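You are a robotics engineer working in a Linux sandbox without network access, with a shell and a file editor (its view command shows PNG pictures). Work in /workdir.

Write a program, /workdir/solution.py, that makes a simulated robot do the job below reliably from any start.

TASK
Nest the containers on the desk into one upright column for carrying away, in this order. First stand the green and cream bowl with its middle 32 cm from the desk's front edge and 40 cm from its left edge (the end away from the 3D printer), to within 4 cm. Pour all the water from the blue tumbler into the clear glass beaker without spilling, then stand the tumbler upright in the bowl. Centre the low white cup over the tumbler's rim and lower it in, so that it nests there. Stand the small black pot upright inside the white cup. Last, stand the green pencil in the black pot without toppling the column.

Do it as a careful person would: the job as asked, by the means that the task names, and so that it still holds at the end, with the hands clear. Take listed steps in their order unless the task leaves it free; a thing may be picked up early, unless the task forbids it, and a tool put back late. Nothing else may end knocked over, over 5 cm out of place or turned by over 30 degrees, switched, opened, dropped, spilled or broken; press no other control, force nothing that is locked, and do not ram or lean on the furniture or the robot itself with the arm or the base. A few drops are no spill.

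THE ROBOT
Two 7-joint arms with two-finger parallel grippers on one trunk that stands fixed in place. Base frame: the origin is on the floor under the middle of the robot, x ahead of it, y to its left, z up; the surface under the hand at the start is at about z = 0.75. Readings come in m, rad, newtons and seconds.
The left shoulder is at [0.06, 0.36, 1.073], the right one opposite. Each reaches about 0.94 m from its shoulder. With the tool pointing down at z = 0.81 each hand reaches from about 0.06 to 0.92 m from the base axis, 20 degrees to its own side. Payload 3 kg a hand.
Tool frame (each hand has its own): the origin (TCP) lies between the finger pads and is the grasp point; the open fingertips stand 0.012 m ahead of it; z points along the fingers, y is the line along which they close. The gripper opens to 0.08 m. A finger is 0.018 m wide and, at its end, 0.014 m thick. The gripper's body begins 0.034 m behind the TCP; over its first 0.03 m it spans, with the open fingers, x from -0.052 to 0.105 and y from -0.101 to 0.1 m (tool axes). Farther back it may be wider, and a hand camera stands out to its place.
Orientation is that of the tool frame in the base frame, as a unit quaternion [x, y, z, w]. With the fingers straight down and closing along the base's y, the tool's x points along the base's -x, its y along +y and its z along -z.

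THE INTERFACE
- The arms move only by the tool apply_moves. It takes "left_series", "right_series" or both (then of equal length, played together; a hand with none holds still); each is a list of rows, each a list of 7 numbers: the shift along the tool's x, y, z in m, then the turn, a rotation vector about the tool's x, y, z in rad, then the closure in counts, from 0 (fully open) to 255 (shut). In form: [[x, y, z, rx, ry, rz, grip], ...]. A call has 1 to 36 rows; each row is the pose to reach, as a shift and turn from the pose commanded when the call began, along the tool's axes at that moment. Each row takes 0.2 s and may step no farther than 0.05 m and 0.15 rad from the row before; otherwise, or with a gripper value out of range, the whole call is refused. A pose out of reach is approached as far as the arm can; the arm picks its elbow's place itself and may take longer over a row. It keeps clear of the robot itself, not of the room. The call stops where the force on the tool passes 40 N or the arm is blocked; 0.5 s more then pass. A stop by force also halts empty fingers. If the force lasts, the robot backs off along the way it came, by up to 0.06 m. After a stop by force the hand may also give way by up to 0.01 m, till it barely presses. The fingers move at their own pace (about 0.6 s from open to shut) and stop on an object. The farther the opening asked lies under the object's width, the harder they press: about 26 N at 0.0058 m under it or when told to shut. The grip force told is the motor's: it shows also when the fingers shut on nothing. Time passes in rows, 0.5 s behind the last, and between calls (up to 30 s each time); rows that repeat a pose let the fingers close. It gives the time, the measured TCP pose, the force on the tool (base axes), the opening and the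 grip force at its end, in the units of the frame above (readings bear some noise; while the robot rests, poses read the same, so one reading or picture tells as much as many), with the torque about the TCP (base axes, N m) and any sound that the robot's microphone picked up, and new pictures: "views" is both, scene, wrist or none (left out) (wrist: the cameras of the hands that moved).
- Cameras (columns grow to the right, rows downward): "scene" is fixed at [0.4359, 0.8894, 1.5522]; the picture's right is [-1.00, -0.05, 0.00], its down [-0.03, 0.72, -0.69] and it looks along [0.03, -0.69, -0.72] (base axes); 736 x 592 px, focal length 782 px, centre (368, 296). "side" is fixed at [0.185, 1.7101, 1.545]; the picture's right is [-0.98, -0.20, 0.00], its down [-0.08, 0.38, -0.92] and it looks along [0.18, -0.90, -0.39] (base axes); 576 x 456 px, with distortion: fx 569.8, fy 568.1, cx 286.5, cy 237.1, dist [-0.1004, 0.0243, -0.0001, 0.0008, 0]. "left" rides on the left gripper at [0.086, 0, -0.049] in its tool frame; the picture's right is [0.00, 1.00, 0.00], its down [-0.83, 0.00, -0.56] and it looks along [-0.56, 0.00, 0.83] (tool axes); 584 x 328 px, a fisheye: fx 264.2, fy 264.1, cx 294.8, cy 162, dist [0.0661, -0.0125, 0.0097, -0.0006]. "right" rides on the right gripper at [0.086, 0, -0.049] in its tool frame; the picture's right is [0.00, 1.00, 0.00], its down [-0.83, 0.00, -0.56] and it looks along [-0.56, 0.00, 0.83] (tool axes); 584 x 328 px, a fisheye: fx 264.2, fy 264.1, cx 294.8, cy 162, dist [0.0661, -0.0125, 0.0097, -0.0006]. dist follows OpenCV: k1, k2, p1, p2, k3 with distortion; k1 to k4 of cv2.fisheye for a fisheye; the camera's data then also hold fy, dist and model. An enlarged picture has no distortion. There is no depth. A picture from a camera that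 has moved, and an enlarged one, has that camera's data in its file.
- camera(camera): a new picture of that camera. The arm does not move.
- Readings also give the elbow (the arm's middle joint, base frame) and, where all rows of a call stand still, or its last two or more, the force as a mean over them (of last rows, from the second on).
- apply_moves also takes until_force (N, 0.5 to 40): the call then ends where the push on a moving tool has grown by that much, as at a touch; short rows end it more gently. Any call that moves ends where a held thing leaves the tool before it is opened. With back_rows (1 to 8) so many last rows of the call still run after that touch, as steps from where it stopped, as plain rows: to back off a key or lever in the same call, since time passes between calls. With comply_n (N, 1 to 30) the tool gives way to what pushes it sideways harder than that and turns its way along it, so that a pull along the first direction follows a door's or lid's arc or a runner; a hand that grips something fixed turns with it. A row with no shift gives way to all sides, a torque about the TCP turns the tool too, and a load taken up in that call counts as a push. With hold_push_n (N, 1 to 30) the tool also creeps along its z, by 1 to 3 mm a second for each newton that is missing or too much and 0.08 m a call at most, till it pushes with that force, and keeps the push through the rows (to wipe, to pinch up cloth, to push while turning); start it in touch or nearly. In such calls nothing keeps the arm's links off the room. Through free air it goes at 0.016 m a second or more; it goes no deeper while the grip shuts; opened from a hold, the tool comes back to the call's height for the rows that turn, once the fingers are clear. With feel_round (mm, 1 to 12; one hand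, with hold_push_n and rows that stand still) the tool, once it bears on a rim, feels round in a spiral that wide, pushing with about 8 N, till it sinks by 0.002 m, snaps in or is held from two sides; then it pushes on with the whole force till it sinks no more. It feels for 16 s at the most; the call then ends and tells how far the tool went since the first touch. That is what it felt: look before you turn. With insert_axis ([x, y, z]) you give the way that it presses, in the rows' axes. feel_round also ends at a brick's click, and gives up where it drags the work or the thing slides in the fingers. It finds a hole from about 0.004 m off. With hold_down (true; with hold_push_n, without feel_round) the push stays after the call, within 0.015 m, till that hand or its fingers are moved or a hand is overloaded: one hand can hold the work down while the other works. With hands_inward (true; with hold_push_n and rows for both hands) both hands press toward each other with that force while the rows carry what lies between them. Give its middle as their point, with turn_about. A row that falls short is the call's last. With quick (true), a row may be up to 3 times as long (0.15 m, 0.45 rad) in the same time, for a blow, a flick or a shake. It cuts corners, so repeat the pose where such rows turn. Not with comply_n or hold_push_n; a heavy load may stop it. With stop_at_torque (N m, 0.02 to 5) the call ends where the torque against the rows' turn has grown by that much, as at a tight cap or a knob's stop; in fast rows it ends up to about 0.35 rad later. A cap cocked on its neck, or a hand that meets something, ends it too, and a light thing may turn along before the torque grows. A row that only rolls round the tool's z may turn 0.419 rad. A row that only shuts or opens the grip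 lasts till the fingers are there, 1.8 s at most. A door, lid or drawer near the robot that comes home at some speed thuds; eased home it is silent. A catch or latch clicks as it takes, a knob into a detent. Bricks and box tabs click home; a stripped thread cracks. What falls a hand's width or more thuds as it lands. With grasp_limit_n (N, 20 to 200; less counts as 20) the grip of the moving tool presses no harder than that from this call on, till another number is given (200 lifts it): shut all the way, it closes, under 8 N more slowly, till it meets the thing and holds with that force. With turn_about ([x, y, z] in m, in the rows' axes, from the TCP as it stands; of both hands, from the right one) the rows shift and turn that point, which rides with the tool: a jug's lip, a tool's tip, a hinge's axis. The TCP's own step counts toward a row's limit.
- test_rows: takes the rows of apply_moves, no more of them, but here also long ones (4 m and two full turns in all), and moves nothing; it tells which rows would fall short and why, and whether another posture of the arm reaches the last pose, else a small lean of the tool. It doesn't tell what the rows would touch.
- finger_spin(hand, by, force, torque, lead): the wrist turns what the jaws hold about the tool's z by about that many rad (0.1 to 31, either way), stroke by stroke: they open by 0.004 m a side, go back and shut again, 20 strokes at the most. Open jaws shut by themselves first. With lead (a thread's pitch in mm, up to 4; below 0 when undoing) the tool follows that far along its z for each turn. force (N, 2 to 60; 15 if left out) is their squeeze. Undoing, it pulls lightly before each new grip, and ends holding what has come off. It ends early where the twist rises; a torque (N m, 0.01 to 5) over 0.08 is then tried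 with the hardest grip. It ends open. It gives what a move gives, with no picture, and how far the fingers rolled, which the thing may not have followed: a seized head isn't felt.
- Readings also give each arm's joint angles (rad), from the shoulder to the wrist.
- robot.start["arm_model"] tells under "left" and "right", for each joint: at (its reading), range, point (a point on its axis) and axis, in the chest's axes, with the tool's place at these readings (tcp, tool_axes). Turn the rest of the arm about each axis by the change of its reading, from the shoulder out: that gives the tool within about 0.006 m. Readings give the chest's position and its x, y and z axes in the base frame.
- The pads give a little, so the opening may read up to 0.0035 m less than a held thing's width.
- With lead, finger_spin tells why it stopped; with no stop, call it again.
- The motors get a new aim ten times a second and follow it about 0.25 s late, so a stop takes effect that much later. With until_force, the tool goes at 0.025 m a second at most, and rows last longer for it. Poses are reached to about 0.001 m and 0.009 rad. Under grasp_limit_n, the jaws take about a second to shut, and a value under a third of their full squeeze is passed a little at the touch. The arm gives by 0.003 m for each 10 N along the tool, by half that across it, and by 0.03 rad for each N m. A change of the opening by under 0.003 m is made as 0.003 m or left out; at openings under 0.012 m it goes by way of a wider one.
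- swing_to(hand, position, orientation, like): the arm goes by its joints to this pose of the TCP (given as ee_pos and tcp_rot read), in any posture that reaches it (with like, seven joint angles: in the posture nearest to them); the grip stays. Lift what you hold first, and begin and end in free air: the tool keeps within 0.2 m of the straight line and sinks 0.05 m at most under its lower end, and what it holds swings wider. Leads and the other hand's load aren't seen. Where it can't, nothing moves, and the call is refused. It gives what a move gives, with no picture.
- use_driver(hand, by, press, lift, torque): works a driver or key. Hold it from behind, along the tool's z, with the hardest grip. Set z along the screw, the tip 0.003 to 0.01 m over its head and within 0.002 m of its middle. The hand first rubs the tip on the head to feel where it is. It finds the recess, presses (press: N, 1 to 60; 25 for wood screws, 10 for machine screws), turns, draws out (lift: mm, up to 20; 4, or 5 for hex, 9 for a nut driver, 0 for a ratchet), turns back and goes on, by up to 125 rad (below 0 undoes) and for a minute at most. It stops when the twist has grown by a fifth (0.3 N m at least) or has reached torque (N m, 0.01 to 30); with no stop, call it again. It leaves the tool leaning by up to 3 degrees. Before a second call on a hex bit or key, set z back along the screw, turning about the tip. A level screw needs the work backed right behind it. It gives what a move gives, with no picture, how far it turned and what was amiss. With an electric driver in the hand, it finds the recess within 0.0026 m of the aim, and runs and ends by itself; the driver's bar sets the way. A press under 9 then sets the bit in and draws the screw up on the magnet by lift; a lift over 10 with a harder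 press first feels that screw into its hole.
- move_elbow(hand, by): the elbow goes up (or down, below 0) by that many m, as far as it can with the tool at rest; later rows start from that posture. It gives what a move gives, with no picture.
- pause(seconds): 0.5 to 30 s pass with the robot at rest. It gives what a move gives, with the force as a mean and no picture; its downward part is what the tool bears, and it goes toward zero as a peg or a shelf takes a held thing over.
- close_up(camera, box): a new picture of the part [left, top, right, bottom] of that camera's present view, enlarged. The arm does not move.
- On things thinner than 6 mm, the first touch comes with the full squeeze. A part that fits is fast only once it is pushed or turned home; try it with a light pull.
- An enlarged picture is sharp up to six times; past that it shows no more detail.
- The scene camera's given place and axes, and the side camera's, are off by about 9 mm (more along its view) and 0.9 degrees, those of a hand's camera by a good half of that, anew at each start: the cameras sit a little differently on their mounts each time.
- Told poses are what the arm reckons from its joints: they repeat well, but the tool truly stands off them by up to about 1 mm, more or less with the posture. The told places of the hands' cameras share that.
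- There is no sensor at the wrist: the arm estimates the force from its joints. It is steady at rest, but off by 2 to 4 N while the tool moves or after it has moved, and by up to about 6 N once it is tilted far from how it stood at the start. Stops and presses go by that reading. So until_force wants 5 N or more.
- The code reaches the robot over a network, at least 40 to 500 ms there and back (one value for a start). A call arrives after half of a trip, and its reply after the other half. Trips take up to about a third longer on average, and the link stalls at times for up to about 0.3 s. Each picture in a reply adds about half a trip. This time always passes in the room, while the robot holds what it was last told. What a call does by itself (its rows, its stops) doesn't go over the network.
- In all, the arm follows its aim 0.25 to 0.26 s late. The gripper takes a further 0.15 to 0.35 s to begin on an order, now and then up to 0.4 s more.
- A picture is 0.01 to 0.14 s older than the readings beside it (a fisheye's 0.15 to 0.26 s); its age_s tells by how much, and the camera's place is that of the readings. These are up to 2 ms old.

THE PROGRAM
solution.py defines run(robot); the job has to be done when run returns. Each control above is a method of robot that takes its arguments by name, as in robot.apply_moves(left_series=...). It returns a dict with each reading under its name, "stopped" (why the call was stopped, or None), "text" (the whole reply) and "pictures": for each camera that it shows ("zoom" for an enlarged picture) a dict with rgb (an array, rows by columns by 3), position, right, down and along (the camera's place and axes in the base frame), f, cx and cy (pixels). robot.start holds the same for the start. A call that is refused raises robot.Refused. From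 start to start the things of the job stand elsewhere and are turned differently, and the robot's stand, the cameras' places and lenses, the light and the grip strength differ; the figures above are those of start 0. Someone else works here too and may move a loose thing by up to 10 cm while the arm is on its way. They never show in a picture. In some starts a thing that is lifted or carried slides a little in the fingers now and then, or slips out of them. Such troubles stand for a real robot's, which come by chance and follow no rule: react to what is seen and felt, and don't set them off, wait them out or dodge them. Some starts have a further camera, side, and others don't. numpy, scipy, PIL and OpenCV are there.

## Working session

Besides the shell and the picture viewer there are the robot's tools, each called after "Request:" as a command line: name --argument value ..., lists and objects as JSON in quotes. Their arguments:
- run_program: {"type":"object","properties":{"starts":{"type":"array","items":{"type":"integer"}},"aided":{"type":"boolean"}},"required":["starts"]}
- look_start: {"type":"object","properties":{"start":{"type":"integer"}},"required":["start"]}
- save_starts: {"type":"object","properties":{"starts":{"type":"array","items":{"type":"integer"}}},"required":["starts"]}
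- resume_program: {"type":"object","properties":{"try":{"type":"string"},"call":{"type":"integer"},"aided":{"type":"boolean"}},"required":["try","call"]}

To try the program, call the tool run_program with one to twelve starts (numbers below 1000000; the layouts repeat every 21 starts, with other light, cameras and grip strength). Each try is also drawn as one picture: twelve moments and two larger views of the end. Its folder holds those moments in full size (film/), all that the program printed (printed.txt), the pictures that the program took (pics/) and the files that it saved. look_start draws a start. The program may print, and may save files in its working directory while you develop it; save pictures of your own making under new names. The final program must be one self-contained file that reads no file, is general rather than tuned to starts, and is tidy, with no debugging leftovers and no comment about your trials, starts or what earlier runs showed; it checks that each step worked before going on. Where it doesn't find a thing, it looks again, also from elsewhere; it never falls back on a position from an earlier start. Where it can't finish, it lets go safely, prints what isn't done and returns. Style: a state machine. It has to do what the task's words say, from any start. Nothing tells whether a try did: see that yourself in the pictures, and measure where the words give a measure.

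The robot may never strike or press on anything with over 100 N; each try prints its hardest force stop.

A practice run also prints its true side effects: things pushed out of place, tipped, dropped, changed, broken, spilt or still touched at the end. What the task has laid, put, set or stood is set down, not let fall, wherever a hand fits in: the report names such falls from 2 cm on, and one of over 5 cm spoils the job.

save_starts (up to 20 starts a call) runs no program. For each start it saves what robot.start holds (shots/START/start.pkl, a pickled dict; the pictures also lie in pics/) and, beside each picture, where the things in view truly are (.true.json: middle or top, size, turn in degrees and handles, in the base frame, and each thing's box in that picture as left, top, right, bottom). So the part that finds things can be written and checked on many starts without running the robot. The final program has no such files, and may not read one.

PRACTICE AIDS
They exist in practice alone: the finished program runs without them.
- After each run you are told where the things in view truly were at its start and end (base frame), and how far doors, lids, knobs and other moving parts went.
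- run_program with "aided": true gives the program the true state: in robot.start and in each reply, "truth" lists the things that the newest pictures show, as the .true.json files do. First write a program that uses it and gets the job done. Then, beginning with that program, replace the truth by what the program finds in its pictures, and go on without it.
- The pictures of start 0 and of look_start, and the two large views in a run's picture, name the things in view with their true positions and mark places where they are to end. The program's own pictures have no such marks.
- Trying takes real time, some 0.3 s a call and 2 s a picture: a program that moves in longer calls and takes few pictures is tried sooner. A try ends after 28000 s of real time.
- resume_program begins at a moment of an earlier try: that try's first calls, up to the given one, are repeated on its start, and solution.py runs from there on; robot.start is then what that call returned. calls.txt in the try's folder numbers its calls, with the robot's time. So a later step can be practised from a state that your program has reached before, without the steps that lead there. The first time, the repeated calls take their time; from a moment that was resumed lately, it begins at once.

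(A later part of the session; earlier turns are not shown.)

```bash
cd /workdir && cat solution.py && wc -l src/*.py && awk 'length>120 {print FILENAME": "FNR": "length}' src/*.py
```

```text
import sys; sys.path.insert(0,'/workdir')
import shim,drop
def run(robot): shim.run(robot,drop.tilt)
  518 src/a_base.py
  295 src/b2_eyes.py
  201 src/b_eyes.py
  251 src/c_plan.py
  442 src/d_job.py
 1707 total
src/a_base.py: 205: 121
src/b2_eyes.py: 72: 125
src/b2_eyes.py: 130: 128
src/b2_eyes.py: 153: 124
src/b2_eyes.py: 185: 127
src/b2_eyes.py: 202: 129
src/b2_eyes.py: 205: 124
src/b2_eyes.py: 232: 122
src/b2_eyes.py: 249: 126
src/b2_eyes.py: 275: 127
src/b2_eyes.py: 276: 131
src/b2_eyes.py: 279: 125
src/b_eyes.py: 101: 124
src/b_eyes.py: 128: 122
src/c_plan.py: 49: 121
src/c_plan.py: 61: 134
src/d_job.py: 33: 128
src/d_job.py: 120: 123
src/d_job.py: 223: 132
src/d_job.py: 233: 152
src/d_job.py: 257: 124
src/d_job.py: 284: 121
src/d_job.py: 363: 131
```

```bash
cd /workdir && cat src/d_job.py
```

```text
# --------------------------------------------------------------------------------------------
# The job

class State(Enum):
    SURVEY = auto()
    MAKE_ROOM = auto()
    PLACE_BOWL = auto()
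    POUR = auto()
    STAND_TUMBLER = auto()
    NEST_CUP = auto()
    STAND_POT = auto()
    STAND_PENCIL = auto()
    INSPECT = auto()
    STAND_UP = auto()
    RECOVER = auto()
    DONE = auto()
    GIVE_UP = auto()


STACKING = {TUMBLER: State.STAND_TUMBLER, CUP: State.NEST_CUP, POT: State.STAND_POT, PENCIL: State.STAND_PENCIL}
MOST_STEPS = 50
MOST_SETBACKS = 6
MOST_REGRIPS = 3
MOST_SLIDE = 0.009
TOUCH = 7.0
EARLY_TOUCH = 0.025
HIGH = 1.04

# Views of the desk for the left hand, which the right hand mirrors, and shifts for looking from elsewhere.
SURVEY_POSES = np.array([(0.47, 0.22, 1.11, 0, -20, 0), (0.56, 0.24, 1.10, 0, 0, 0),
                         (0.56, 0.22, 1.10, -90, -20, 0), (0.52, 0.18, 1.10, -175, -14, 0)]) * [1, 1, 1, *np.radians([1, 1, 1])]
SURVEY_MIRROR = 0.17
SURVEY_SHIFTS = np.array([(0, 0, 0), (0.04, -0.04, 0), (-0.04, -0.03, 0.01)])


class Job:
    """The state machine.  Each state's method gives the next state or raises a Setback."""

    def __init__(self, robot):
        self.link = Link(robot)
        self.arms = [Arm(self.link, "left"), Arm(self.link, "right")]
        self.room = Room()
        self.eyes = Eyes(self.link, self.room)
        self.planner = Planner(self.room)
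        self.poured = False
        self.spilt = False
        self.surveys = 0
        self.regrips = Counter()

    def run(self):
        steps = {
            State.SURVEY: self.survey,
            State.MAKE_ROOM: self.make_room,
            State.PLACE_BOWL: self.place_bowl,
            State.POUR: self.pour,
            State.STAND_TUMBLER: lambda: self.stack(TUMBLER),
            State.NEST_CUP: lambda: self.stack(CUP),
            State.STAND_POT: lambda: self.stack(POT),
            State.STAND_PENCIL: lambda: self.stack(PENCIL),
            State.INSPECT: self.inspect,
            State.STAND_UP: self.stand_up,
            State.RECOVER: self.recover,
        }
        state, setbacks = State.SURVEY, Counter()
        for _ in range(MOST_STEPS):
            print(state.name)
            if state not in steps:
                break
            try:
                state = steps[state]()
            except Setback as setback:
                print(f"  setback: {setback}")
                setbacks[state] += 1
                state = State.RECOVER if setbacks[state] < MOST_SETBACKS else State.GIVE_UP
        for arm in self.arms:
            with suppress(Setback):
                self.let_go(arm)
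                self.park(arm)
        self.report()

    def next_state(self):
        """The first step of the job that is not done yet, if its things have been found."""
        if self.fallen():
            return State.STAND_UP
        if BOWL not in self.room.stacked:
            state, needs = State.PLACE_BOWL, [BOWL]
        elif not self.poured:
            state, needs = State.POUR, [TUMBLER, BEAKER]
        elif len(self.room.stacked) < len(COLUMN):
            shape = COLUMN[len(self.room.stacked)]
            state, needs = STACKING[shape], [shape]
        else:
            return State.INSPECT
        at_hand = [*self.room.things, *[arm.held.shape for arm in self.arms if arm.held]]
        return state if all(shape in at_hand for shape in needs) else State.GIVE_UP

    def fallen(self):
        return [shape for shape, thing in self.room.things.items() if thing.fallen]

    def report(self):
        undone = [] if self.room.corner is not None and self.room.bowl_is_placed() else ["the bowl is not at its place"]
        undone += ["the water is spilt"] if self.spilt else [] if self.poured else ["the water is not poured"]
        undone += [f"the {shape.name} is not in the column" for shape in STACKING if shape not in self.room.stacked]
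        print(f"Not done: {'; '.join(undone)}." if undone else "The column stands.")

    # ---- states

    def survey(self):
        """Look over the desk with both hands, and again from elsewhere while something is missing."""
        for _ in SURVEY_SHIFTS:
            poses = shifted(SURVEY_POSES, SURVEY_SHIFTS[self.surveys % len(SURVEY_SHIFTS)])
            self.surveys += 1
            views = []
            for arm in self.arms:
                self.clear_for(arm)
                self.rise(arm)
                arm.aim_opening(FULL_OPENING)
                for pose in poses if arm.side == "left" else poses * [1, -1, 1, -1, 1, 1] + [0, SURVEY_MIRROR, 0, 0, 0, 0]:
                    arm.go(pose, FREE)
                    views.append(self.eyes.look(arm))
            self.eyes.survey(views)
            if all(shape in self.room.things for shape in (*COLUMN, BEAKER)):
                break
        return self.next_state()

    def make_room(self):
        """Set aside a thing that stands on the bowl's place."""
        self.set_aside(self.in_the_way(self.bowl_place())[0])
        return State.PLACE_BOWL

    def place_bowl(self):
        foot = self.bowl_place()
        if self.in_the_way(foot):
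            return State.MAKE_ROOM
        arm = self.take(BOWL, lambda arm, held: self.planner.standing_costs(arm, held, foot))
        self.put_on_desk(arm, self.bowl_place)
        if not self.room.bowl_is_placed():
            raise Setback("the bowl is not at its place")
        self.room.stacked = [BOWL]
        return self.next_state()

    def pour(self):
        arm = self.take(TUMBLER, self.planner.pouring_costs,
                        lambda arm, held: self.planner.standing_costs(arm, held, self.room.seat(TUMBLER)))
        for _ in range(4):
            beaker = self.room.things[BEAKER]
            paths, costs = self.planner.pours(arm, arm.held)
            order = self.planner.ranked(arm, paths[:, 0], costs, "pour")
            swerve, yaw = divmod(order[self.travel(arm, paths[order, 0], BRIMFUL)], len(YAWS))
            self.eyes.refresh(self.check_grip(arm), BEAKER)
            if self.room.things[BEAKER].distance_to(beaker) < 0.006:
                break
        else:
            raise Setback("the beaker does not stay where it was seen")
        self.tip(arm, pouring_paths(arm.held, self.room.things[BEAKER], YAWS, SWERVES[swerve])[yaw])
        self.check_width(arm, arm.held)
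        if shows_water(self.eyes.look(arm)):
            raise Setback("there is water left in the tumbler")
        self.poured = True
        return self.next_state()

    def stack(self, shape):
        """Put the next thing into the column."""
        def seat():
            if shape is TUMBLER and not self.room.bowl_is_placed():
                raise Setback("the bowl is no longer at its place")
            return self.room.seat(shape)

        arm = self.take(shape, lambda arm, held: self.planner.standing_costs(arm, held, seat()))
        self.put(arm, seat, over=self.room.stacked)
        view = self.eyes.look(arm)
        self.eyes.refresh(view, BOWL)
        if not self.eyes.seek_in_column([view], shape):
            raise Setback(f"the {shape.name} is not seen in the column")
        return self.next_state()

    def inspect(self):
        """Look at the finished column from above."""
        arm = max(self.arms, key=lambda arm: arm.pose[0])
        yaws = np.radians([0, 45, -45, 90, -90])
        self.travel(arm, poses_at(self.room.things[BOWL].foot + 0.25 * UP - 0.09 * heading(yaws), yaws, 0.0), FREE)
        view = self.eyes.look(arm)
        self.eyes.refresh(view, BOWL)
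        self.eyes.check_column([view])
        if len(self.room.stacked) < len(COLUMN):
            raise Setback("the column is not seen whole")
        return State.DONE

    def stand_up(self):
        """Bring a fallen container to a free place.  Where one grip can't right it, it is laid on its side first."""
        shape = self.fallen()[0]
        self.spilt |= shape is TUMBLER and not self.poured
        self.set_aside(shape)
        return State.SURVEY

    def recover(self):
        for arm in self.arms:
            self.let_go(arm)
        return State.SURVEY

    # ---- places

    def bowl_place(self):
        """The place asked for, or up to 15 mm beside it where that leaves more room."""
        x, y = pose_grid(*[np.linspace(-0.015, 0.015, 7)] * 2)
        feet = self.room.on_desk(BOWL_SPOT[0] + x, BOWL_SPOT[1] + y)
        room = np.minimum(self.room.gap(as_spheres(feet), [BOWL]) - BOWL.rim_radius, 0.025)
        off = np.hypot(x, y)
        if room[off <= 0.015].max() < 0.014:
            return self.room.on_desk(*BOWL_SPOT)
        return feet[np.argmax(np.where(off <= 0.015, room - 0.3 * off, -1))]

    def in_the_way(self, foot):
        """The things of the column that a bowl standing at `foot` would come too near."""
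        bowl = np.array([[*foot, BOWL.rim_radius]])
        return [shape for shape in COLUMN[1:]
                if self.room.gap(bowl, [other for other in self.room.things if other is not shape]) < 0.013]

    def room_at(self, feet, shape):
        """The gap that a thing would have around it at each place; none where the desk is not bare."""
        usable = self.room.within_desk(feet, shape.rim_radius + 0.005) & is_bare(self.eyes.overview, feet, shape.rim_radius + 0.005)
        return np.where(usable, self.room.gap(as_spheres(feet), [shape]) - shape.rim_radius, 0.0)

    def free_place(self, shape):
        """A spot on the desk, near the thing and well clear of all else and of the bowl's place."""
        feet = self.room.on_desk(*pose_grid(np.arange(0.09, 0.40, 0.015), np.arange(-0.62, -0.1, 0.015)))
        from_bowl = np.linalg.norm(feet - self.room.on_desk(*BOWL_SPOT), axis=1) - BOWL.rim_radius - shape.rim_radius
        room = np.minimum(self.room_at(feet, shape), from_bowl)
        if room.max() < 0.025:
            raise Setback(f"there is no free place for the {shape.name}")
        worth = np.minimum(room, 0.06 if self.room.things[shape].upright else 0.11) - 0.15 * np.linalg.norm(feet - self.room.things[shape].foot, axis=1)
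        return feet[np.argmax(np.where(room >= 0.025, worth, -1))]

    # ---- moving an arm

    def travel(self, arm, goals, pace):
        """Go to the first of the goals that has a clear way, and give its index.
        The tumbler could knock things over if it slid unnoticed, so its grip is checked on the way."""
        for index, goal in enumerate(np.array(goals, float)[:8]):
            way = self.planner.way(arm, goal)
            if way is not None:
                *first, last = legs(way, arm.pose[2]) if arm.held and arm.held.shape is TUMBLER else [way]
                for leg in first:
                    arm.go(leg, pace)
                    self.check_grip(arm)
                arm.go(last, pace)
                return index
        raise Setback(f"the {arm.side} arm has no clear way")

    def rise(self, arm):
        """Bring a hand to the free air over the desk."""
        if arm.parked:
            arm.go(arm.gate, FREE)
        elif arm.pose[2] < HIGH:
            self.travel(arm, [[0.42, 0.09 + 0.19 * arm.outward, 1.08, 0, 0, 0], raised(arm.pose, 1.08 - arm.pose[2])], FREE)

    def park(self, arm):
        if not arm.parked:
            self.rise(arm)
            arm.go(np.array([arm.gate, arm.rest]), FREE)

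    def clear_for(self, arm):
        for other in self.arms:
            if other is not arm:
                self.park(other)

    # ---- taking

    def approach(self, shape, stages):
        """Bring an open hand to just over a thing, looking on the way.  Gives the arm and the grip."""
        for _ in range(5):
            planned = dict(self.room.things)
            arm, pose = self.planner.best_grip(self.arms, planned[shape], stages)
            self.clear_for(arm)
            arm.aim_opening(grips(planned[shape])[1])
            self.travel(arm, [raised(pose, HOVER)], FREE)
            for height in (0.038, None):
                self.eyes.refresh(self.eyes.look(arm), shape)
                if any(self.room.things[other].distance_to(thing) > 0.012 for other, thing in planned.items()):
                    arm.go(raised(arm.pose, pose[2] + HOVER - arm.pose[2]), CARRY)
                    break
                pose = min(grips(self.room.things[shape])[0], key=lambda grip: np.linalg.norm(grip - pose), default=pose)
                if height is None:
                    return arm, pose
                arm.go(raised(pose, height), CARRY)
        raise Setback(f"the {shape.name} does not stay where it was seen")

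    def take(self, shape, *stages):
        """Grip a thing and lift it just off the desk, unless it is held already.  Gives the arm."""
        for arm in self.arms:
            if arm.held:
                return arm
        arm, pose = self.approach(shape, stages)
        planned = self.room.things[shape]
        arm.go(raised(pose, 0.033), CREEP)
        if arm.glide(pose, CREEP, until_force=TOUCH + 2) and arm.pose[2] > pose[2] + 0.002:
            raise Setback(f"the fingers met something on the way down to the {shape.name}")
        self.eyes.refresh(self.eyes.look(arm), shape)
        if self.room.things[shape].distance_to(planned) > 0.007:
            raise Setback(f"the {shape.name} is no longer between the fingers")
        arm.set_opening(0)
        self.check_width(arm, self.room.things[shape].in_tool(arm.pose))
        arm.held, arm.taken_at = as_held(self.room.things.pop(shape), arm.pose), arm.pose
        if shape is not BOWL:
            arm.held = arm.held.moved(-arm.held.middle * [0, 1, 0])
        out = -frame(arm.pose)[:, 2] if planned.fallen else UP
        arm.go(shifted(arm.pose, CARRY_HEIGHT * out / out[2]), CREEP)
        self.check_grip(arm)
        return arm

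    @staticmethod
    def holds(arm, held):
        """Whether the fingers stand as far apart as the thing between them is wide."""
        width = held.shape.height if abs(held.axis[1]) > 0.7 else 2 * held.shape.rim_radius
        least, most = (EMPTY_GRIP, 0.012) if held.shape is BOWL else (0.8 * width - 0.002, 1.1 * width + 0.005)
        return least < arm.width < most

    def check_width(self, arm, held):
        if not self.holds(arm, held):
            raise Setback(f"the {held.shape.name} is not between the fingers")

    def check_grip(self, arm):
        """See that the held thing still sits well in the fingers.  Gives the picture."""
        shape = arm.held.shape
        self.check_width(arm, arm.held)
        view = self.eyes.look(arm)
        shift = slide(view)
        if np.linalg.norm(shift) > MOST_SLIDE:
            arm.held = view.held[0].moved(shift).in_tool(view.pose)
            self.regrips[shape] += 1
            if self.regrips[shape] <= MOST_REGRIPS:
                raise Setback(f"the {shape.name} slid in the fingers")
        return view

    # ---- pouring and putting

    def tip(self, arm, path):
        """Tip the tumbler along the path, let it drain, and right it the same way."""
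        beaker = self.room.things[BEAKER]
        try:
            arm.go(path[:DRY_POSES], POURING)
            self.eyes.refresh(self.eyes.look(arm), BEAKER)
            if self.room.things[BEAKER].distance_to(beaker) > 0.012:
                raise Setback("the beaker is no longer under the tumbler's lip")
            arm.go(path[DRY_POSES:], POURING)
            self.link.call("pause", seconds=6.0)
        finally:
            self.link.call("pause", seconds=1.0)
            if self.holds(arm, arm.held):
                arm.go(path[np.argmin(np.linalg.norm(path - arm.pose, axis=1))::-1], BRIMFUL)

    def put(self, arm, foot, over=()):
        """Stand the held thing with its foot at the point that the function `foot` gives,
        coming down from above the things `over`.  Gives the thing as it is left."""
        shape = arm.held.shape
        pace = BRIMFUL if shape is TUMBLER and not self.poured else CARRY
        clear = max([self.room.things[other].top[2] - foot()[2] for other in over], default=0.0)
        for _ in range(4):
            planned = foot()
            goals = raised(standing_poses(arm.held, planned, YAWS), clear + CARRY_HEIGHT)
            order = self.planner.ranked(arm, goals, self.planner.standing_costs(arm, arm.held, planned), f"stand the {shape.name}")
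            yaw = YAWS[order[self.travel(arm, goals[order], pace)]]
            self.check_width(arm, arm.held)
            self.eyes.refresh(self.eyes.look(arm), BOWL if over else None)
            if np.linalg.norm(foot() - planned) < 0.008:
                break
        else:
            raise Setback(f"the place for the {shape.name} does not stay where it was seen")
        seated = standing_poses(arm.held, foot(), np.array([yaw]))[0]
        arm.go(raised(seated, clear + 0.014), CREEP)
        lowest = raised(seated, -0.004)
        if TUMBLER in over:
            lowest[2] = max(lowest[2], self.room.things[TUMBLER].top[2] + 0.001 + tip_depth(seated[4]))
        arm.glide(lowest, CREEP, until_force=TOUCH)
        if arm.width > EMPTY_GRIP and arm.pose[2] > max(lowest[2], seated[2]) + EARLY_TOUCH:
            arm.go(raised(seated, clear + CARRY_HEIGHT), CREEP)
            raise Setback(f"the {shape.name} met something on the way down")
        self.check_width(arm, arm.held)
        left = arm.held.in_base(seated)
        self.release(arm)
        return left

    def put_on_desk(self, arm, foot):
        left = self.put(arm, foot)
        self.room.note(left)
        self.eyes.refresh(self.eyes.look(arm), left.shape)

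    def set_aside(self, shape):
        foot = self.free_place(shape)
        arm = self.take(shape, lambda arm, held: self.planner.standing_costs(arm, held, foot))
        self.put_on_desk(arm, lambda: foot)

    def part_with(self, arm):
        """Note that the hand's thing is no longer held, and where it left.  Gives its shape."""
        shape, arm.held = arm.held.shape, None
        self.room.last_seen[shape] = arm.pose[:3]
        return shape

    def release(self, arm):
        """Open the fingers and draw the hand back."""
        shape = self.part_with(arm)
        arm.set_opening(0.04 if shape is BOWL else arm.width + 0.018)
        pose = arm.pose
        if shape is PENCIL:
            pose = shifted(pose, -0.05 * frame(pose)[:, 2])
            arm.go(np.array([pose, raised(pose, 0.03)]), CREEP)
        else:
            arm.go(raised(pose, 0.03), CREEP)
            arm.go(raised(pose, 0.085), CARRY)

    def set_down(self, arm):
        """Set the held thing down where it is if the desk is free there, or else where it was taken."""
        def lowered(pose):
            return raised(pose, -height_over_desk(carried(pose, arm.held.spheres())))

        thing = arm.held.in_base(lowered(arm.pose))
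        if not (thing.upright and thing.shape is not PENCIL and self.room_at(thing.foot[None], thing.shape)[0] > 0.005):
            way = self.planner.way(arm, raised(lowered(arm.taken_at), CARRY_HEIGHT))
            if way is not None:
                arm.go(way, BRIMFUL)
        arm.glide(raised(lowered(arm.pose), -0.004), CREEP, until_force=TOUCH)
        self.release(arm)

    def let_go(self, arm):
        """Set down whatever the hand still holds, open it and lift it clear."""
        if arm.pose[2] > HIGH and not arm.held:
            return
        self.link.call("pause", seconds=1.0)
        if arm.held and arm.width > EMPTY_GRIP:
            self.set_down(arm)
            return
        if arm.held:
            self.part_with(arm)
        if arm.closure == SHUT and arm.width > EMPTY_GRIP:
            arm.set_opening(arm.width + 0.018)
        arm.go(raised(arm.pose, 0.06), CARRY)


def run(robot):
    Job(robot).run()
```

```bash
cd /workdir && cat src/a_base.py
```

```text
"""Nest the containers on the desk into one column: bowl, tumbler, cup, pot, pencil.

Both hand cameras survey the desk and are calibrated on what they see.  A state machine then
works through the job.  Each step looks at its thing again from close by, plans a clear way,
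checks the grip and checks the result.

A tool pose is [x, y, z, yaw, pitch, roll] in the base frame.  With all angles zero the fingers
point down and the camera is on the robot's side.  Yaw is about the vertical and is not wrapped,
so that it tells how far the wrist is wound.  Pitch tips the fingers away from the camera's side.
"""
from collections import Counter
from contextlib import suppress
from copy import copy
from dataclasses import dataclass, replace
from enum import Enum, auto

import cv2
import numpy as np
from scipy import ndimage
from scipy.spatial.transform import Rotation

UP = np.array([0.0, 0.0, 1.0])
DESK_Z = 0.75
BOWL_SPOT = (0.32, -0.40)
BOWL_LEEWAY = 0.032


class Setback(Exception):
    """A step did not work out; the state machine recovers and tries again."""


# --------------------------------------------------------------------------------------------
# Geometry

def unit(v):
    v = np.asarray(v, float)
    return v / np.maximum(np.linalg.norm(v, axis=-1, keepdims=True), 1e-12)


def dot(a, b):
    return np.sum(a * b, axis=-1)


def heading(angle):
    return np.stack([np.cos(angle), np.sin(angle), np.zeros_like(angle, float)], -1)


def leaning(tilt, bearing):
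    """Directions that lean from the vertical by `tilt`, toward the heading `bearing`."""
    return np.sin(tilt)[:, None] * heading(bearing) + np.outer(np.cos(tilt), UP)


def turn(axis, angle):
    """Rotation matrices about one unit axis, for any array of angles."""
    k = np.cross(np.eye(3), axis)
    angle = np.asarray(angle, float)[..., None, None]
    return np.eye(3) + np.sin(angle) * k + (1 - np.cos(angle)) * (k @ k)


def frame(pose):
    """The tool's axes (columns) at one or many poses."""
    pose = np.asarray(pose, float)
    x, y, z = np.eye(3)
    return turn(z, pose[..., 3]) @ turn(y, np.pi - pose[..., 4]) @ turn(x, pose[..., 5])


def tilt_of(up):
    """The pitch and roll at which the direction `up`, given in tool axes, is vertical."""
    return np.arcsin(np.clip(-up[0], -1, 1)), np.arctan2(-up[1], -up[2])


def pose_from(position, axes, near_yaw):
    pitch, roll = tilt_of(axes[2])
    rest = axes @ frame([0, 0, 0, 0, pitch, roll]).T
    yaw = np.arctan2(rest[1, 0], rest[0, 0])
    return np.array([*position, near_yaw + (yaw - near_yaw + np.pi) % (2 * np.pi) - np.pi, pitch, roll])


def shifted(pose, shift):
    """The pose(s) moved by a shift in base axes."""
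    shift = np.asarray(shift, float)
    return pose + np.concatenate([shift, np.zeros_like(shift)], -1)


def raised(pose, height):
    return shifted(pose, np.multiply.outer(height, UP))


def carried(pose, spheres):
    """Spheres [x, y, z, radius] given in tool axes, as they lie at the pose(s)."""
    centres = pose[..., None, :3] + spheres[:, :3] @ np.swapaxes(frame(pose), -1, -2)
    return np.concatenate([centres, np.broadcast_to(spheres[:, 3:], centres.shape[:-1] + (1,))], -1)


def pose_grid(*columns):
    """Every combination of the given values, one array for each column."""
    return [grid.ravel() for grid in np.meshgrid(*columns, indexing="ij")]


def as_spheres(points):
    """Each point as a set of one sphere of no size."""
    return np.concatenate([points, np.zeros_like(points[..., :1])], -1)[..., None, :]


def side_axes(axis):
    """Two unit vectors square to the axis and to each other."""
    first = unit(np.cross(axis, [0.48, 0.6, 0.64]))
    return first, np.cross(axis, first)


# --------------------------------------------------------------------------------------------
# The things and the room

# A tone weighs the logarithms of red, green and blue so that it drops by 1 or more at a thing's edge.
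WHITE = (3.5, 0, 0)
BLUE = (-8, 4, 4)
NOT_BLUE = (8, -4, -4)
GREEN = (-3, 6, -3)
LIT_GREEN = (-1.5, 3.5, 0)
PALE_BLUE = (0, 0, 3.3)
BLACK = (-2.2, -2.2, -2.2)
GLASS = (2.7, 2.7, 2.7)
LIGHTER_OR_DARKER = (2.2, 2.2, 2.2)


@dataclass(frozen=True)
class Shape:
    """A thing as a blunt cone, which shows its tone between the heights `seen` and within the
    radius `mouth` of its opening.
    The next thing of the column rests in it at the height `floor`."""
    name: str
    height: float
    foot_radius: float
    rim_radius: float
    tone: tuple
    seen: tuple
    floor: float = 0.0
    mouth: float = 0.0

    def radius_at(self, height):
        return self.foot_radius + (self.rim_radius - self.foot_radius) * height / self.height


BOWL = Shape("bowl", 0.065, 0.056, 0.0777, WHITE, (0.061, 0.065), floor=0.004)
TUMBLER = Shape("tumbler", 0.095, 0.032, 0.0362, BLUE, (0, 0.0945), floor=0.049)
BEAKER = Shape("beaker", 0.095, 0.034, 0.035, GLASS, (0, 0.095), mouth=0.033)
CUP = Shape("cup", 0.045, 0.028, 0.033, WHITE, (0, 0.0442), floor=0.004)
POT = Shape("pot", 0.058, 0.018, 0.018, BLACK, (0, 0.058), floor=0.004, mouth=0.0148)
PENCIL = Shape("pencil", 0.127, 0.0036, 0.0036, LIT_GREEN, (0.001, 0.126))
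BOTTLE = Shape("spray bottle", 0.114, 0.0155, 0.0155, PALE_BLUE, (0, 0.075))
TOWER = Shape("printed tower", 0.247, 0.024, 0.024, BLACK, (0, 0.247))
WATER = Shape("water", 0.001, 0.0295, 0.0295, NOT_BLUE, (0, 0.001))
CONTAINERS = (TUMBLER, CUP, POT)
COLUMN = (BOWL, *CONTAINERS, PENCIL)


@dataclass(frozen=True, eq=False)
class Thing:
    """A shape at a place: `foot` is the middle of its bottom, `axis` points to its top."""
    shape: Shape
    foot: np.ndarray
    axis: np.ndarray

    @property
    def top(self):
        return self.foot + self.shape.height * self.axis

    @property
    def middle(self):
        return (self.foot + self.top) / 2

    @property
    def upright(self):
        return self.axis[..., 2] > 0.97

    @property
    def vertical(self):
        return np.abs(self.axis[..., 2]) > 0.97

    @property
    def fallen(self):
        return self.shape in CONTAINERS and not self.upright

    @property
    def tone(self):
        """A pot that lies on the desk mirrors the lamps, and may be lighter than the desk."""
        lies = np.all(self.axis[..., 2] < 0.2) and np.all(self.middle[..., 2] < DESK_Z + 0.04)
        return LIGHTER_OR_DARKER if self.shape is POT and lies else self.shape.tone

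    def moved(self, shift, rotation=np.eye(3), about=np.zeros(3)):
        return Thing(self.shape, about + rotation @ (self.foot - about) + shift, rotation @ self.axis)

    def reversed(self):
        return Thing(self.shape, self.top, -self.axis)

    def in_tool(self, pose):
        axes = frame(pose)
        return self.moved(-axes.T @ pose[:3], axes.T)

    def in_base(self, pose):
        return self.moved(pose[:3], frame(pose))

    def distance_to(self, other):
        """How far the end that moved most is from where it is on `other`."""
        return np.maximum(np.linalg.norm(self.foot - other.foot, axis=-1), np.linalg.norm(self.top - other.top, axis=-1))

    def spheres(self, count=None):
        """Points on the thing's surface, as spheres of no size."""
        a, b = side_axes(self.axis)
        angle = np.linspace(0, 2 * np.pi, count or (16 if self.shape is BOWL else 10), endpoint=False)[:, None]
        ring = np.cos(angle) * a + np.sin(angle) * b
        points = [self.foot[None]]
        for height in np.linspace(0, self.shape.height, 4):
            points.append(self.foot + height * self.axis + self.shape.radius_at(height) * ring)
        return np.pad(np.concatenate(points), ((0, 0), (0, 1)))


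# Space to keep out of, as (x range, y range, z range) from the desk's front left corner.
KEEP_OUT = np.array([
    [(0.10, 0.48), (-1.25, -0.767), (0.0, 0.075)],    # printer base and bed
    [(0.26, 0.46), (-1.25, -0.757), (0.0, 0.215)],    # gantry, motor and leads
    [(0.19, 0.30), (-1.25, -0.825), (0.0, 0.24)],     # print head
    [(0.26, 0.36), (-1.25, -0.758), (0.0, 0.70)],     # printer frame
    [(0.17, 0.45), (-1.25, -0.80), (0.42, 0.75)],     # spool
    [(0.51, 0.62), (-0.81, -0.70), (0.0, 0.07)],      # power supply
    [(0.465, 0.62), (-0.245, -0.155), (0.0, 0.02)],   # small parts along the wall
    [(0.503, 0.537), (-0.097, -0.063), (0.0, 0.247)],  # printed tower
    [(0.69, 0.90), (-1.50, 1.00), (0.0, 1.50)],       # wall
    [(0.52, 0.70), (-1.25, 0.00), (0.46, 1.00)],      # bins on the wall
    [(-0.16, 0.70), (0.08, 1.00), (0.0, 0.025)],      # next desk
    [(0.14, 0.56), (0.16, 0.60), (0.0, 0.205)],       # carton on it
])
DESK_SIZE = np.array([0.60, 0.76])
TOWER_SPOT = (0.52, -0.08)


class Room:
    """Where things are.  Every obstacle is an upright prism with a rounded-rectangle plan."""

    def __init__(self):
        self.corner = None
        self.desk_axes = np.eye(3)
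        self.things = {}
        self.stacked = []
        self.last_seen = {}

    def on_desk(self, x, y):
        """The base-frame point that lies x behind the front edge and -y from the left edge."""
        return self.corner + np.multiply.outer(x, self.desk_axes[:, 0]) + np.multiply.outer(y, self.desk_axes[:, 1])

    def within_desk(self, points, margin=0.0):
        local = (points - self.corner) @ self.desk_axes
        return ((local[..., 0] > margin) & (local[..., 0] < DESK_SIZE[0] - margin)
                & (local[..., 1] < -margin) & (local[..., 1] > margin - DESK_SIZE[1]))

    def note(self, thing):
        """Put in a thing's new place.  What stands in the bowl goes with the bowl."""
        for shape in self.stacked[1:] if thing.shape is BOWL else ():
            self.things[shape] = self.things[shape].moved(thing.foot - self.things[BOWL].foot)
        self.things[thing.shape] = thing
        self.last_seen[thing.shape] = thing.middle

    def over_bowl(self, thing):
        return BOWL in self.things and np.linalg.norm((thing.middle - self.things[BOWL].foot)[:2]) < BOWL.rim_radius

    def bowl_is_placed(self):
        return BOWL in self.things and np.linalg.norm(self.things[BOWL].foot - self.on_desk(*BOWL_SPOT)) < BOWL_LEEWAY

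    def seat(self, shape):
        """Where the foot of a thing comes to rest in the column."""
        under = self.things[COLUMN[COLUMN.index(shape) - 1]]
        return under.foot + under.shape.floor * under.axis

    def prisms(self, skip):
        """Rows of [x, y, cos, sin, half length, half width, corner radius, bottom, top]."""
        rows = []
        for (x0, x1), (y0, y1), (z0, z1) in KEEP_OUT:
            centre = self.on_desk((x0 + x1) / 2, (y0 + y1) / 2)
            rows.append([*centre[:2], *self.desk_axes[:2, 0], (x1 - x0) / 2, (y1 - y0) / 2, 0,
                         DESK_Z + z0, DESK_Z + z1])
        for shape, thing in self.things.items():
            if shape not in skip:
                level = np.hypot(*thing.axis[:2])
                along = thing.axis[:2] / level if level > 1e-6 else (1, 0)
                top = max(thing.foot[2], thing.top[2]) + level * shape.rim_radius
                rows.append([*thing.middle[:2], *along, level * shape.height / 2, 0, shape.rim_radius, DESK_Z, top])
        return np.array(rows)

    def plan_distance(self, spheres, skip):
        prisms = self.prisms(skip)
        x, y, cos, sin, length, width, radius = prisms[:, :7].T
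        dx, dy = spheres[..., 0:1] - x, spheres[..., 1:2] - y
        along = np.maximum(np.abs(dx * cos + dy * sin) - length, 0)
        across = np.maximum(np.abs(dy * cos - dx * sin) - width, 0)
        return np.maximum(np.hypot(along, across) - radius, 0), prisms[:, 7], prisms[:, 8]

    def gap(self, spheres, skip=()):
        """The least distance from each set of spheres to any obstacle (not the desk top)."""
        level, bottom, top = self.plan_distance(spheres, skip)
        z = spheres[..., 2:3]
        upright = np.maximum(np.maximum(z - top, bottom - z), 0)
        return (np.hypot(level, upright).min(-1) - spheres[..., 3]).min(-1)

    def lift_needed(self, spheres, margin, skip=()):
        """How far each set of spheres has to rise to pass over everything by the margin."""
        level, bottom, top = self.plan_distance(spheres, skip)
        reach = (spheres[..., 3] + margin[..., None])[..., None]
        over = top + np.sqrt(np.maximum(reach ** 2 - level ** 2, 0)) - spheres[..., 2:3]
        return np.where((level < reach) & (bottom <= DESK_Z), over, -np.inf).max((-1, -2))


def height_over_desk(spheres):
    return (spheres[..., 2] - spheres[..., 3]).min(-1) - DESK_Z


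# --------------------------------------------------------------------------------------------
# The arms

FULL_OPENING = 0.08
EMPTY_GRIP = 0.0012
SHUT = 255
FINGER_TIP = 0.012
FINGER_HALF_WIDTH = 0.009

HAND = np.array(
    [(x, y, -0.044, 0.0105) for x in (-0.011, 0.011) for y in np.linspace(-0.091, 0.091, 11)]
    + [(0, y, z, 0.028) for z in (-0.068, -0.095) for y in np.linspace(-0.078, 0.078, 7)]
    + [(-0.037, 0, z, 0.022) for z in (-0.06, -0.074)]
    + [(0.094, 0, -0.066, 0.021), (0.068, 0, -0.08, 0.012), (0.046, 0, -0.09, 0.012)]
    + [(-0.018, y, -0.132, 0.036) for y in (-0.06, 0.06)]
    + [(0, 0, z, 0.049) for z in (-0.135, -0.16, -0.19, -0.22, -0.25)])


def fingers(opening):
    half = opening / 2
    one = np.array([(-0.003, half + 0.007, 0.005, 0.008), (0.003, half + 0.007, 0.005, 0.008),
                    (0, half + 0.009, -0.008, 0.011), (0, half + 0.017, -0.023, 0.012)])
    return np.concatenate([one, one * [1, -1, 1, 1]])


class Link:
    """Passes calls to the robot and keeps its newest readings."""

    def __init__(self, robot):
        self.robot = robot
        self.readings = dict(robot.start)

    def call(self, name, **arguments):
        try:
            reply = getattr(self.robot, name)(**arguments)
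        except self.robot.Refused as refusal:
            raise Setback(f"the robot refused {name}: {refusal}") from refusal
        self.readings.update(reply)
        return reply


@dataclass(frozen=True)
class Pace:
    """The longest step and turn of one row, and over how many rows the speed builds up."""
    step: float
    angle: float
    ramp: int


FREE = Pace(0.038, 0.125, 2)
CARRY = Pace(0.022, 0.09, 2)
BRIMFUL = Pace(0.016, 0.06, 3)
CREEP = Pace(0.008, 0.04, 1)
POURING = Pace(0.004, 0.028, 2)


class Arm:
    """One arm: its kinematics, its moves and what it holds (a Thing in tool axes).
    It waits at `rest`, beside the robot; the way from there to the desk leads through `gate`."""

    MOST_ROWS = 36
    EASY_POSTURE = np.array([0.3, 0.1, 0.0, 2.0, 0.0, 1.25, 0.3])

    def __init__(self, link, side):
        self.link, self.side = link, side
        self.outward = 1 if side == "left" else -1
        model = link.readings["arm_model"][side]
        chest = np.array(link.readings["chest position"])
        self.zero = np.array(model["at"])
        self.low, self.high = np.array(model["range"]).T
        self.points = np.array(model["point"]) + chest
        self.axes = unit(model["axis"])
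        self.tcp = np.array(model["tcp"]) + chest
        self.tool_axes = np.array(model["tool_axes"]).T
        self.rest = np.array([0.24, 0.62 * self.outward, 1.17, 0.5 * self.outward, 0, 0])
        self.gate = np.array([0.33, 0.12 + 0.24 * self.outward, 1.17, 0, 0, 0])
        self.yaw = 0.0
        self.closure = 0
        self.held = None
        self.taken_at = None

    def read(self, name):
        return np.array(self.link.readings[f"{self.side}_{name}"], float)

    @property
    def pose(self):
        return pose_from(self.read("ee_pos"), Rotation.from_quat(self.read("tcp_rot")).as_matrix(), self.yaw)

    @property
    def width(self):
        return float(self.read("width"))

    @property
    def parked(self):
        return np.linalg.norm(self.pose[:3] - self.rest[:3]) < 0.02

    def forward(self, joints):
        """The tool's place and axes, and every joint's point and axis, for many postures."""
        rotation, offset = np.broadcast_to(np.eye(3), (len(joints), 3, 3)), 0.0
        points, axes = [], []
        for point, axis, angle in zip(self.points, self.axes, (joints - self.zero).T):
            points.append(rotation @ point + offset)
            axes.append(rotation @ axis)
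            rotation = rotation @ turn(axis, angle)
            offset = points[-1] - rotation @ point
        return rotation @ self.tcp + offset, rotation @ self.tool_axes, np.stack(points, 1), np.stack(axes, 1)

    def step_toward(self, joints, position, axes, elbow_pull=0.0):
        """One damped least-squares step that keeps off the joint limits, as the robot's own do."""
        tcp, tool, points, joint_axes = self.forward(joints)
        twist = np.cross(tool, axes, axis=1).sum(2) / 2
        error = np.concatenate([position - tcp, 0.3 * twist], 1)
        jacobian = np.swapaxes(np.concatenate([np.cross(joint_axes, tcp[:, None] - points), 0.3 * joint_axes], 2), 1, 2)
        wish = 0.5 * (np.clip(joints, self.low + 0.25, self.high - 0.25) - joints)
        wish[:, 2] -= elbow_pull * joints[:, 2]
        rest = error - (jacobian @ wish[..., None])[..., 0]
        square = jacobian @ np.swapaxes(jacobian, 1, 2) + 2e-4 * np.eye(6)
        change = wish + (np.swapaxes(jacobian, 1, 2) @ np.linalg.solve(square, rest[..., None]))[..., 0]
        change /= np.maximum(1, np.abs(change).max(1, keepdims=True) / 0.5)
        return np.clip(joints + change, self.low, self.high), np.linalg.norm(error, axis=1)

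    def trace(self, paths, joints, elbow_pull=0.0):
        """Follow many paths from the given joints.  Gives the joints and the room that is left
        at each pose: the least angle to a joint limit or a stretched elbow, 0 if out of reach."""
        joints = np.broadcast_to(joints, (len(paths), 7))
        postures, slack = [], []
        for poses, axes in zip(np.swapaxes(paths, 0, 1), np.swapaxes(frame(paths), 0, 1)):
            for _ in range(3):
                joints, miss = self.step_toward(joints, poses[:, :3], axes, elbow_pull)
            room = np.minimum(np.minimum(joints - self.low, self.high - joints).min(1), joints[:, 3] - 0.6)
            postures.append(joints)
            slack.append(np.where(miss < 0.006, np.maximum(room, 0), 0))
        return np.stack(postures, 1), np.stack(slack, 1)

    def trace_afresh(self, paths):
        """As `trace`, with each path reached from an easy posture."""
        tcp, tool, _, _ = self.forward(self.EASY_POSTURE[None])
        lead = np.linspace(np.broadcast_to(pose_from(tcp[0], tool[0], 0.0), paths[:, 0].shape), paths[:, 0], 8, axis=1)
        postures, slack = self.trace(np.concatenate([lead[:, 1:], paths], 1), self.EASY_POSTURE, 0.01)
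        return postures[:, 7:], slack[:, 7:]

    def links(self, joints):
        """Spheres around the wrist joint, the forearm and the elbow."""
        _, _, points, axes = self.forward(joints.reshape(-1, 7))
        wrist, elbow = points[:, 5], points[:, 3]
        centres = [wrist + offset * axes[:, 5] for offset in (-0.055, 0, 0.055)]
        centres += [wrist + part * (elbow - wrist) for part in (0.25, 0.5, 0.75, 1)]
        radii = np.broadcast_to([[0.058], [0.058], [0.058], [0.085], [0.075], [0.075], [0.09]], (len(wrist), 7, 1))
        return np.concatenate([np.stack(centres, 1), radii], 2).reshape(joints.shape[:-1] + (7, 4))

    def rows(self, poses):
        """The poses as rows for the robot: shifts and turns from where the tool is."""
        here = self.pose
        axes = frame(here)
        turns = Rotation.from_matrix(axes.T @ frame(poses)).as_rotvec()
        for before, now in zip(turns, turns[1:]):
            other = now - 2 * np.pi * unit(now)
            if np.linalg.norm(other - before) < np.linalg.norm(now - before):
                now[:] = other
        return [[*shift, *rotation, self.closure]
                for shift, rotation in zip(((poses[:, :3] - here[:3]) @ axes).tolist(), turns.tolist())]

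    def play(self, poses, **options):
        """One call of apply_moves.  Gives the reason why it stopped early, or None."""
        reply = self.link.call("apply_moves", **{f"{self.side}_series": self.rows(poses)}, **options)
        self.yaw = poses[np.argmin(np.linalg.norm(poses[:, :3] - self.read("ee_pos"), axis=1)), 3] \
            if reply["stopped"] else poses[-1, 3]
        return reply["stopped"]

    def glide(self, waypoints, pace, **options):
        """Go smoothly through the waypoints.  Gives the reason for an early stop, or None."""
        path = np.vstack([self.pose, waypoints])
        steps = np.diff(path, axis=0)
        effort = np.maximum(np.linalg.norm(steps[:, :3], axis=1) / pace.step,
                            np.linalg.norm(steps[:, 3:], axis=1) / pace.angle)
        along = np.concatenate([[0], np.cumsum(effort + 1e-9)])
        legs = int(np.ceil(along[-1] / (self.MOST_ROWS - pace.ramp - 2)))
        index = np.arange(int(np.ceil(along[-1] / legs)) + pace.ramp)
        speed = np.minimum(np.minimum(index + 1, index[::-1] + 1) / (pace.ramp + 1), 1)
        progress = np.append(np.cumsum(speed) / speed.sum(), 1)
        for leg in range(legs):
            marks = (leg + progress) * along[-1] / legs
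            stop = self.play(np.stack([np.interp(marks, along, column) for column in path.T], 1), **options)
            if stop:
                return stop
        return None

    def go(self, waypoints, pace, **options):
        """As `glide`, where any stop or shortfall is a setback."""
        stop = self.glide(waypoints, pace, **options)
        if stop:
            raise Setback(f"the {self.side} arm stopped: {stop}")
        miss = self.pose - np.atleast_2d(waypoints)[-1]
        if np.linalg.norm(miss[:3]) > 0.008 or np.linalg.norm(miss[3:]) > 0.06:
            raise Setback(f"the {self.side} arm fell short of its pose")

    def aim_opening(self, opening):
        """Set the opening that the fingers take during the next move."""
        self.closure = int(round(SHUT * np.clip(1 - opening / FULL_OPENING, 0, 1)))

    def set_opening(self, opening):
        self.aim_opening(opening)
        self.play(np.tile(self.pose, (3, 1)))
```

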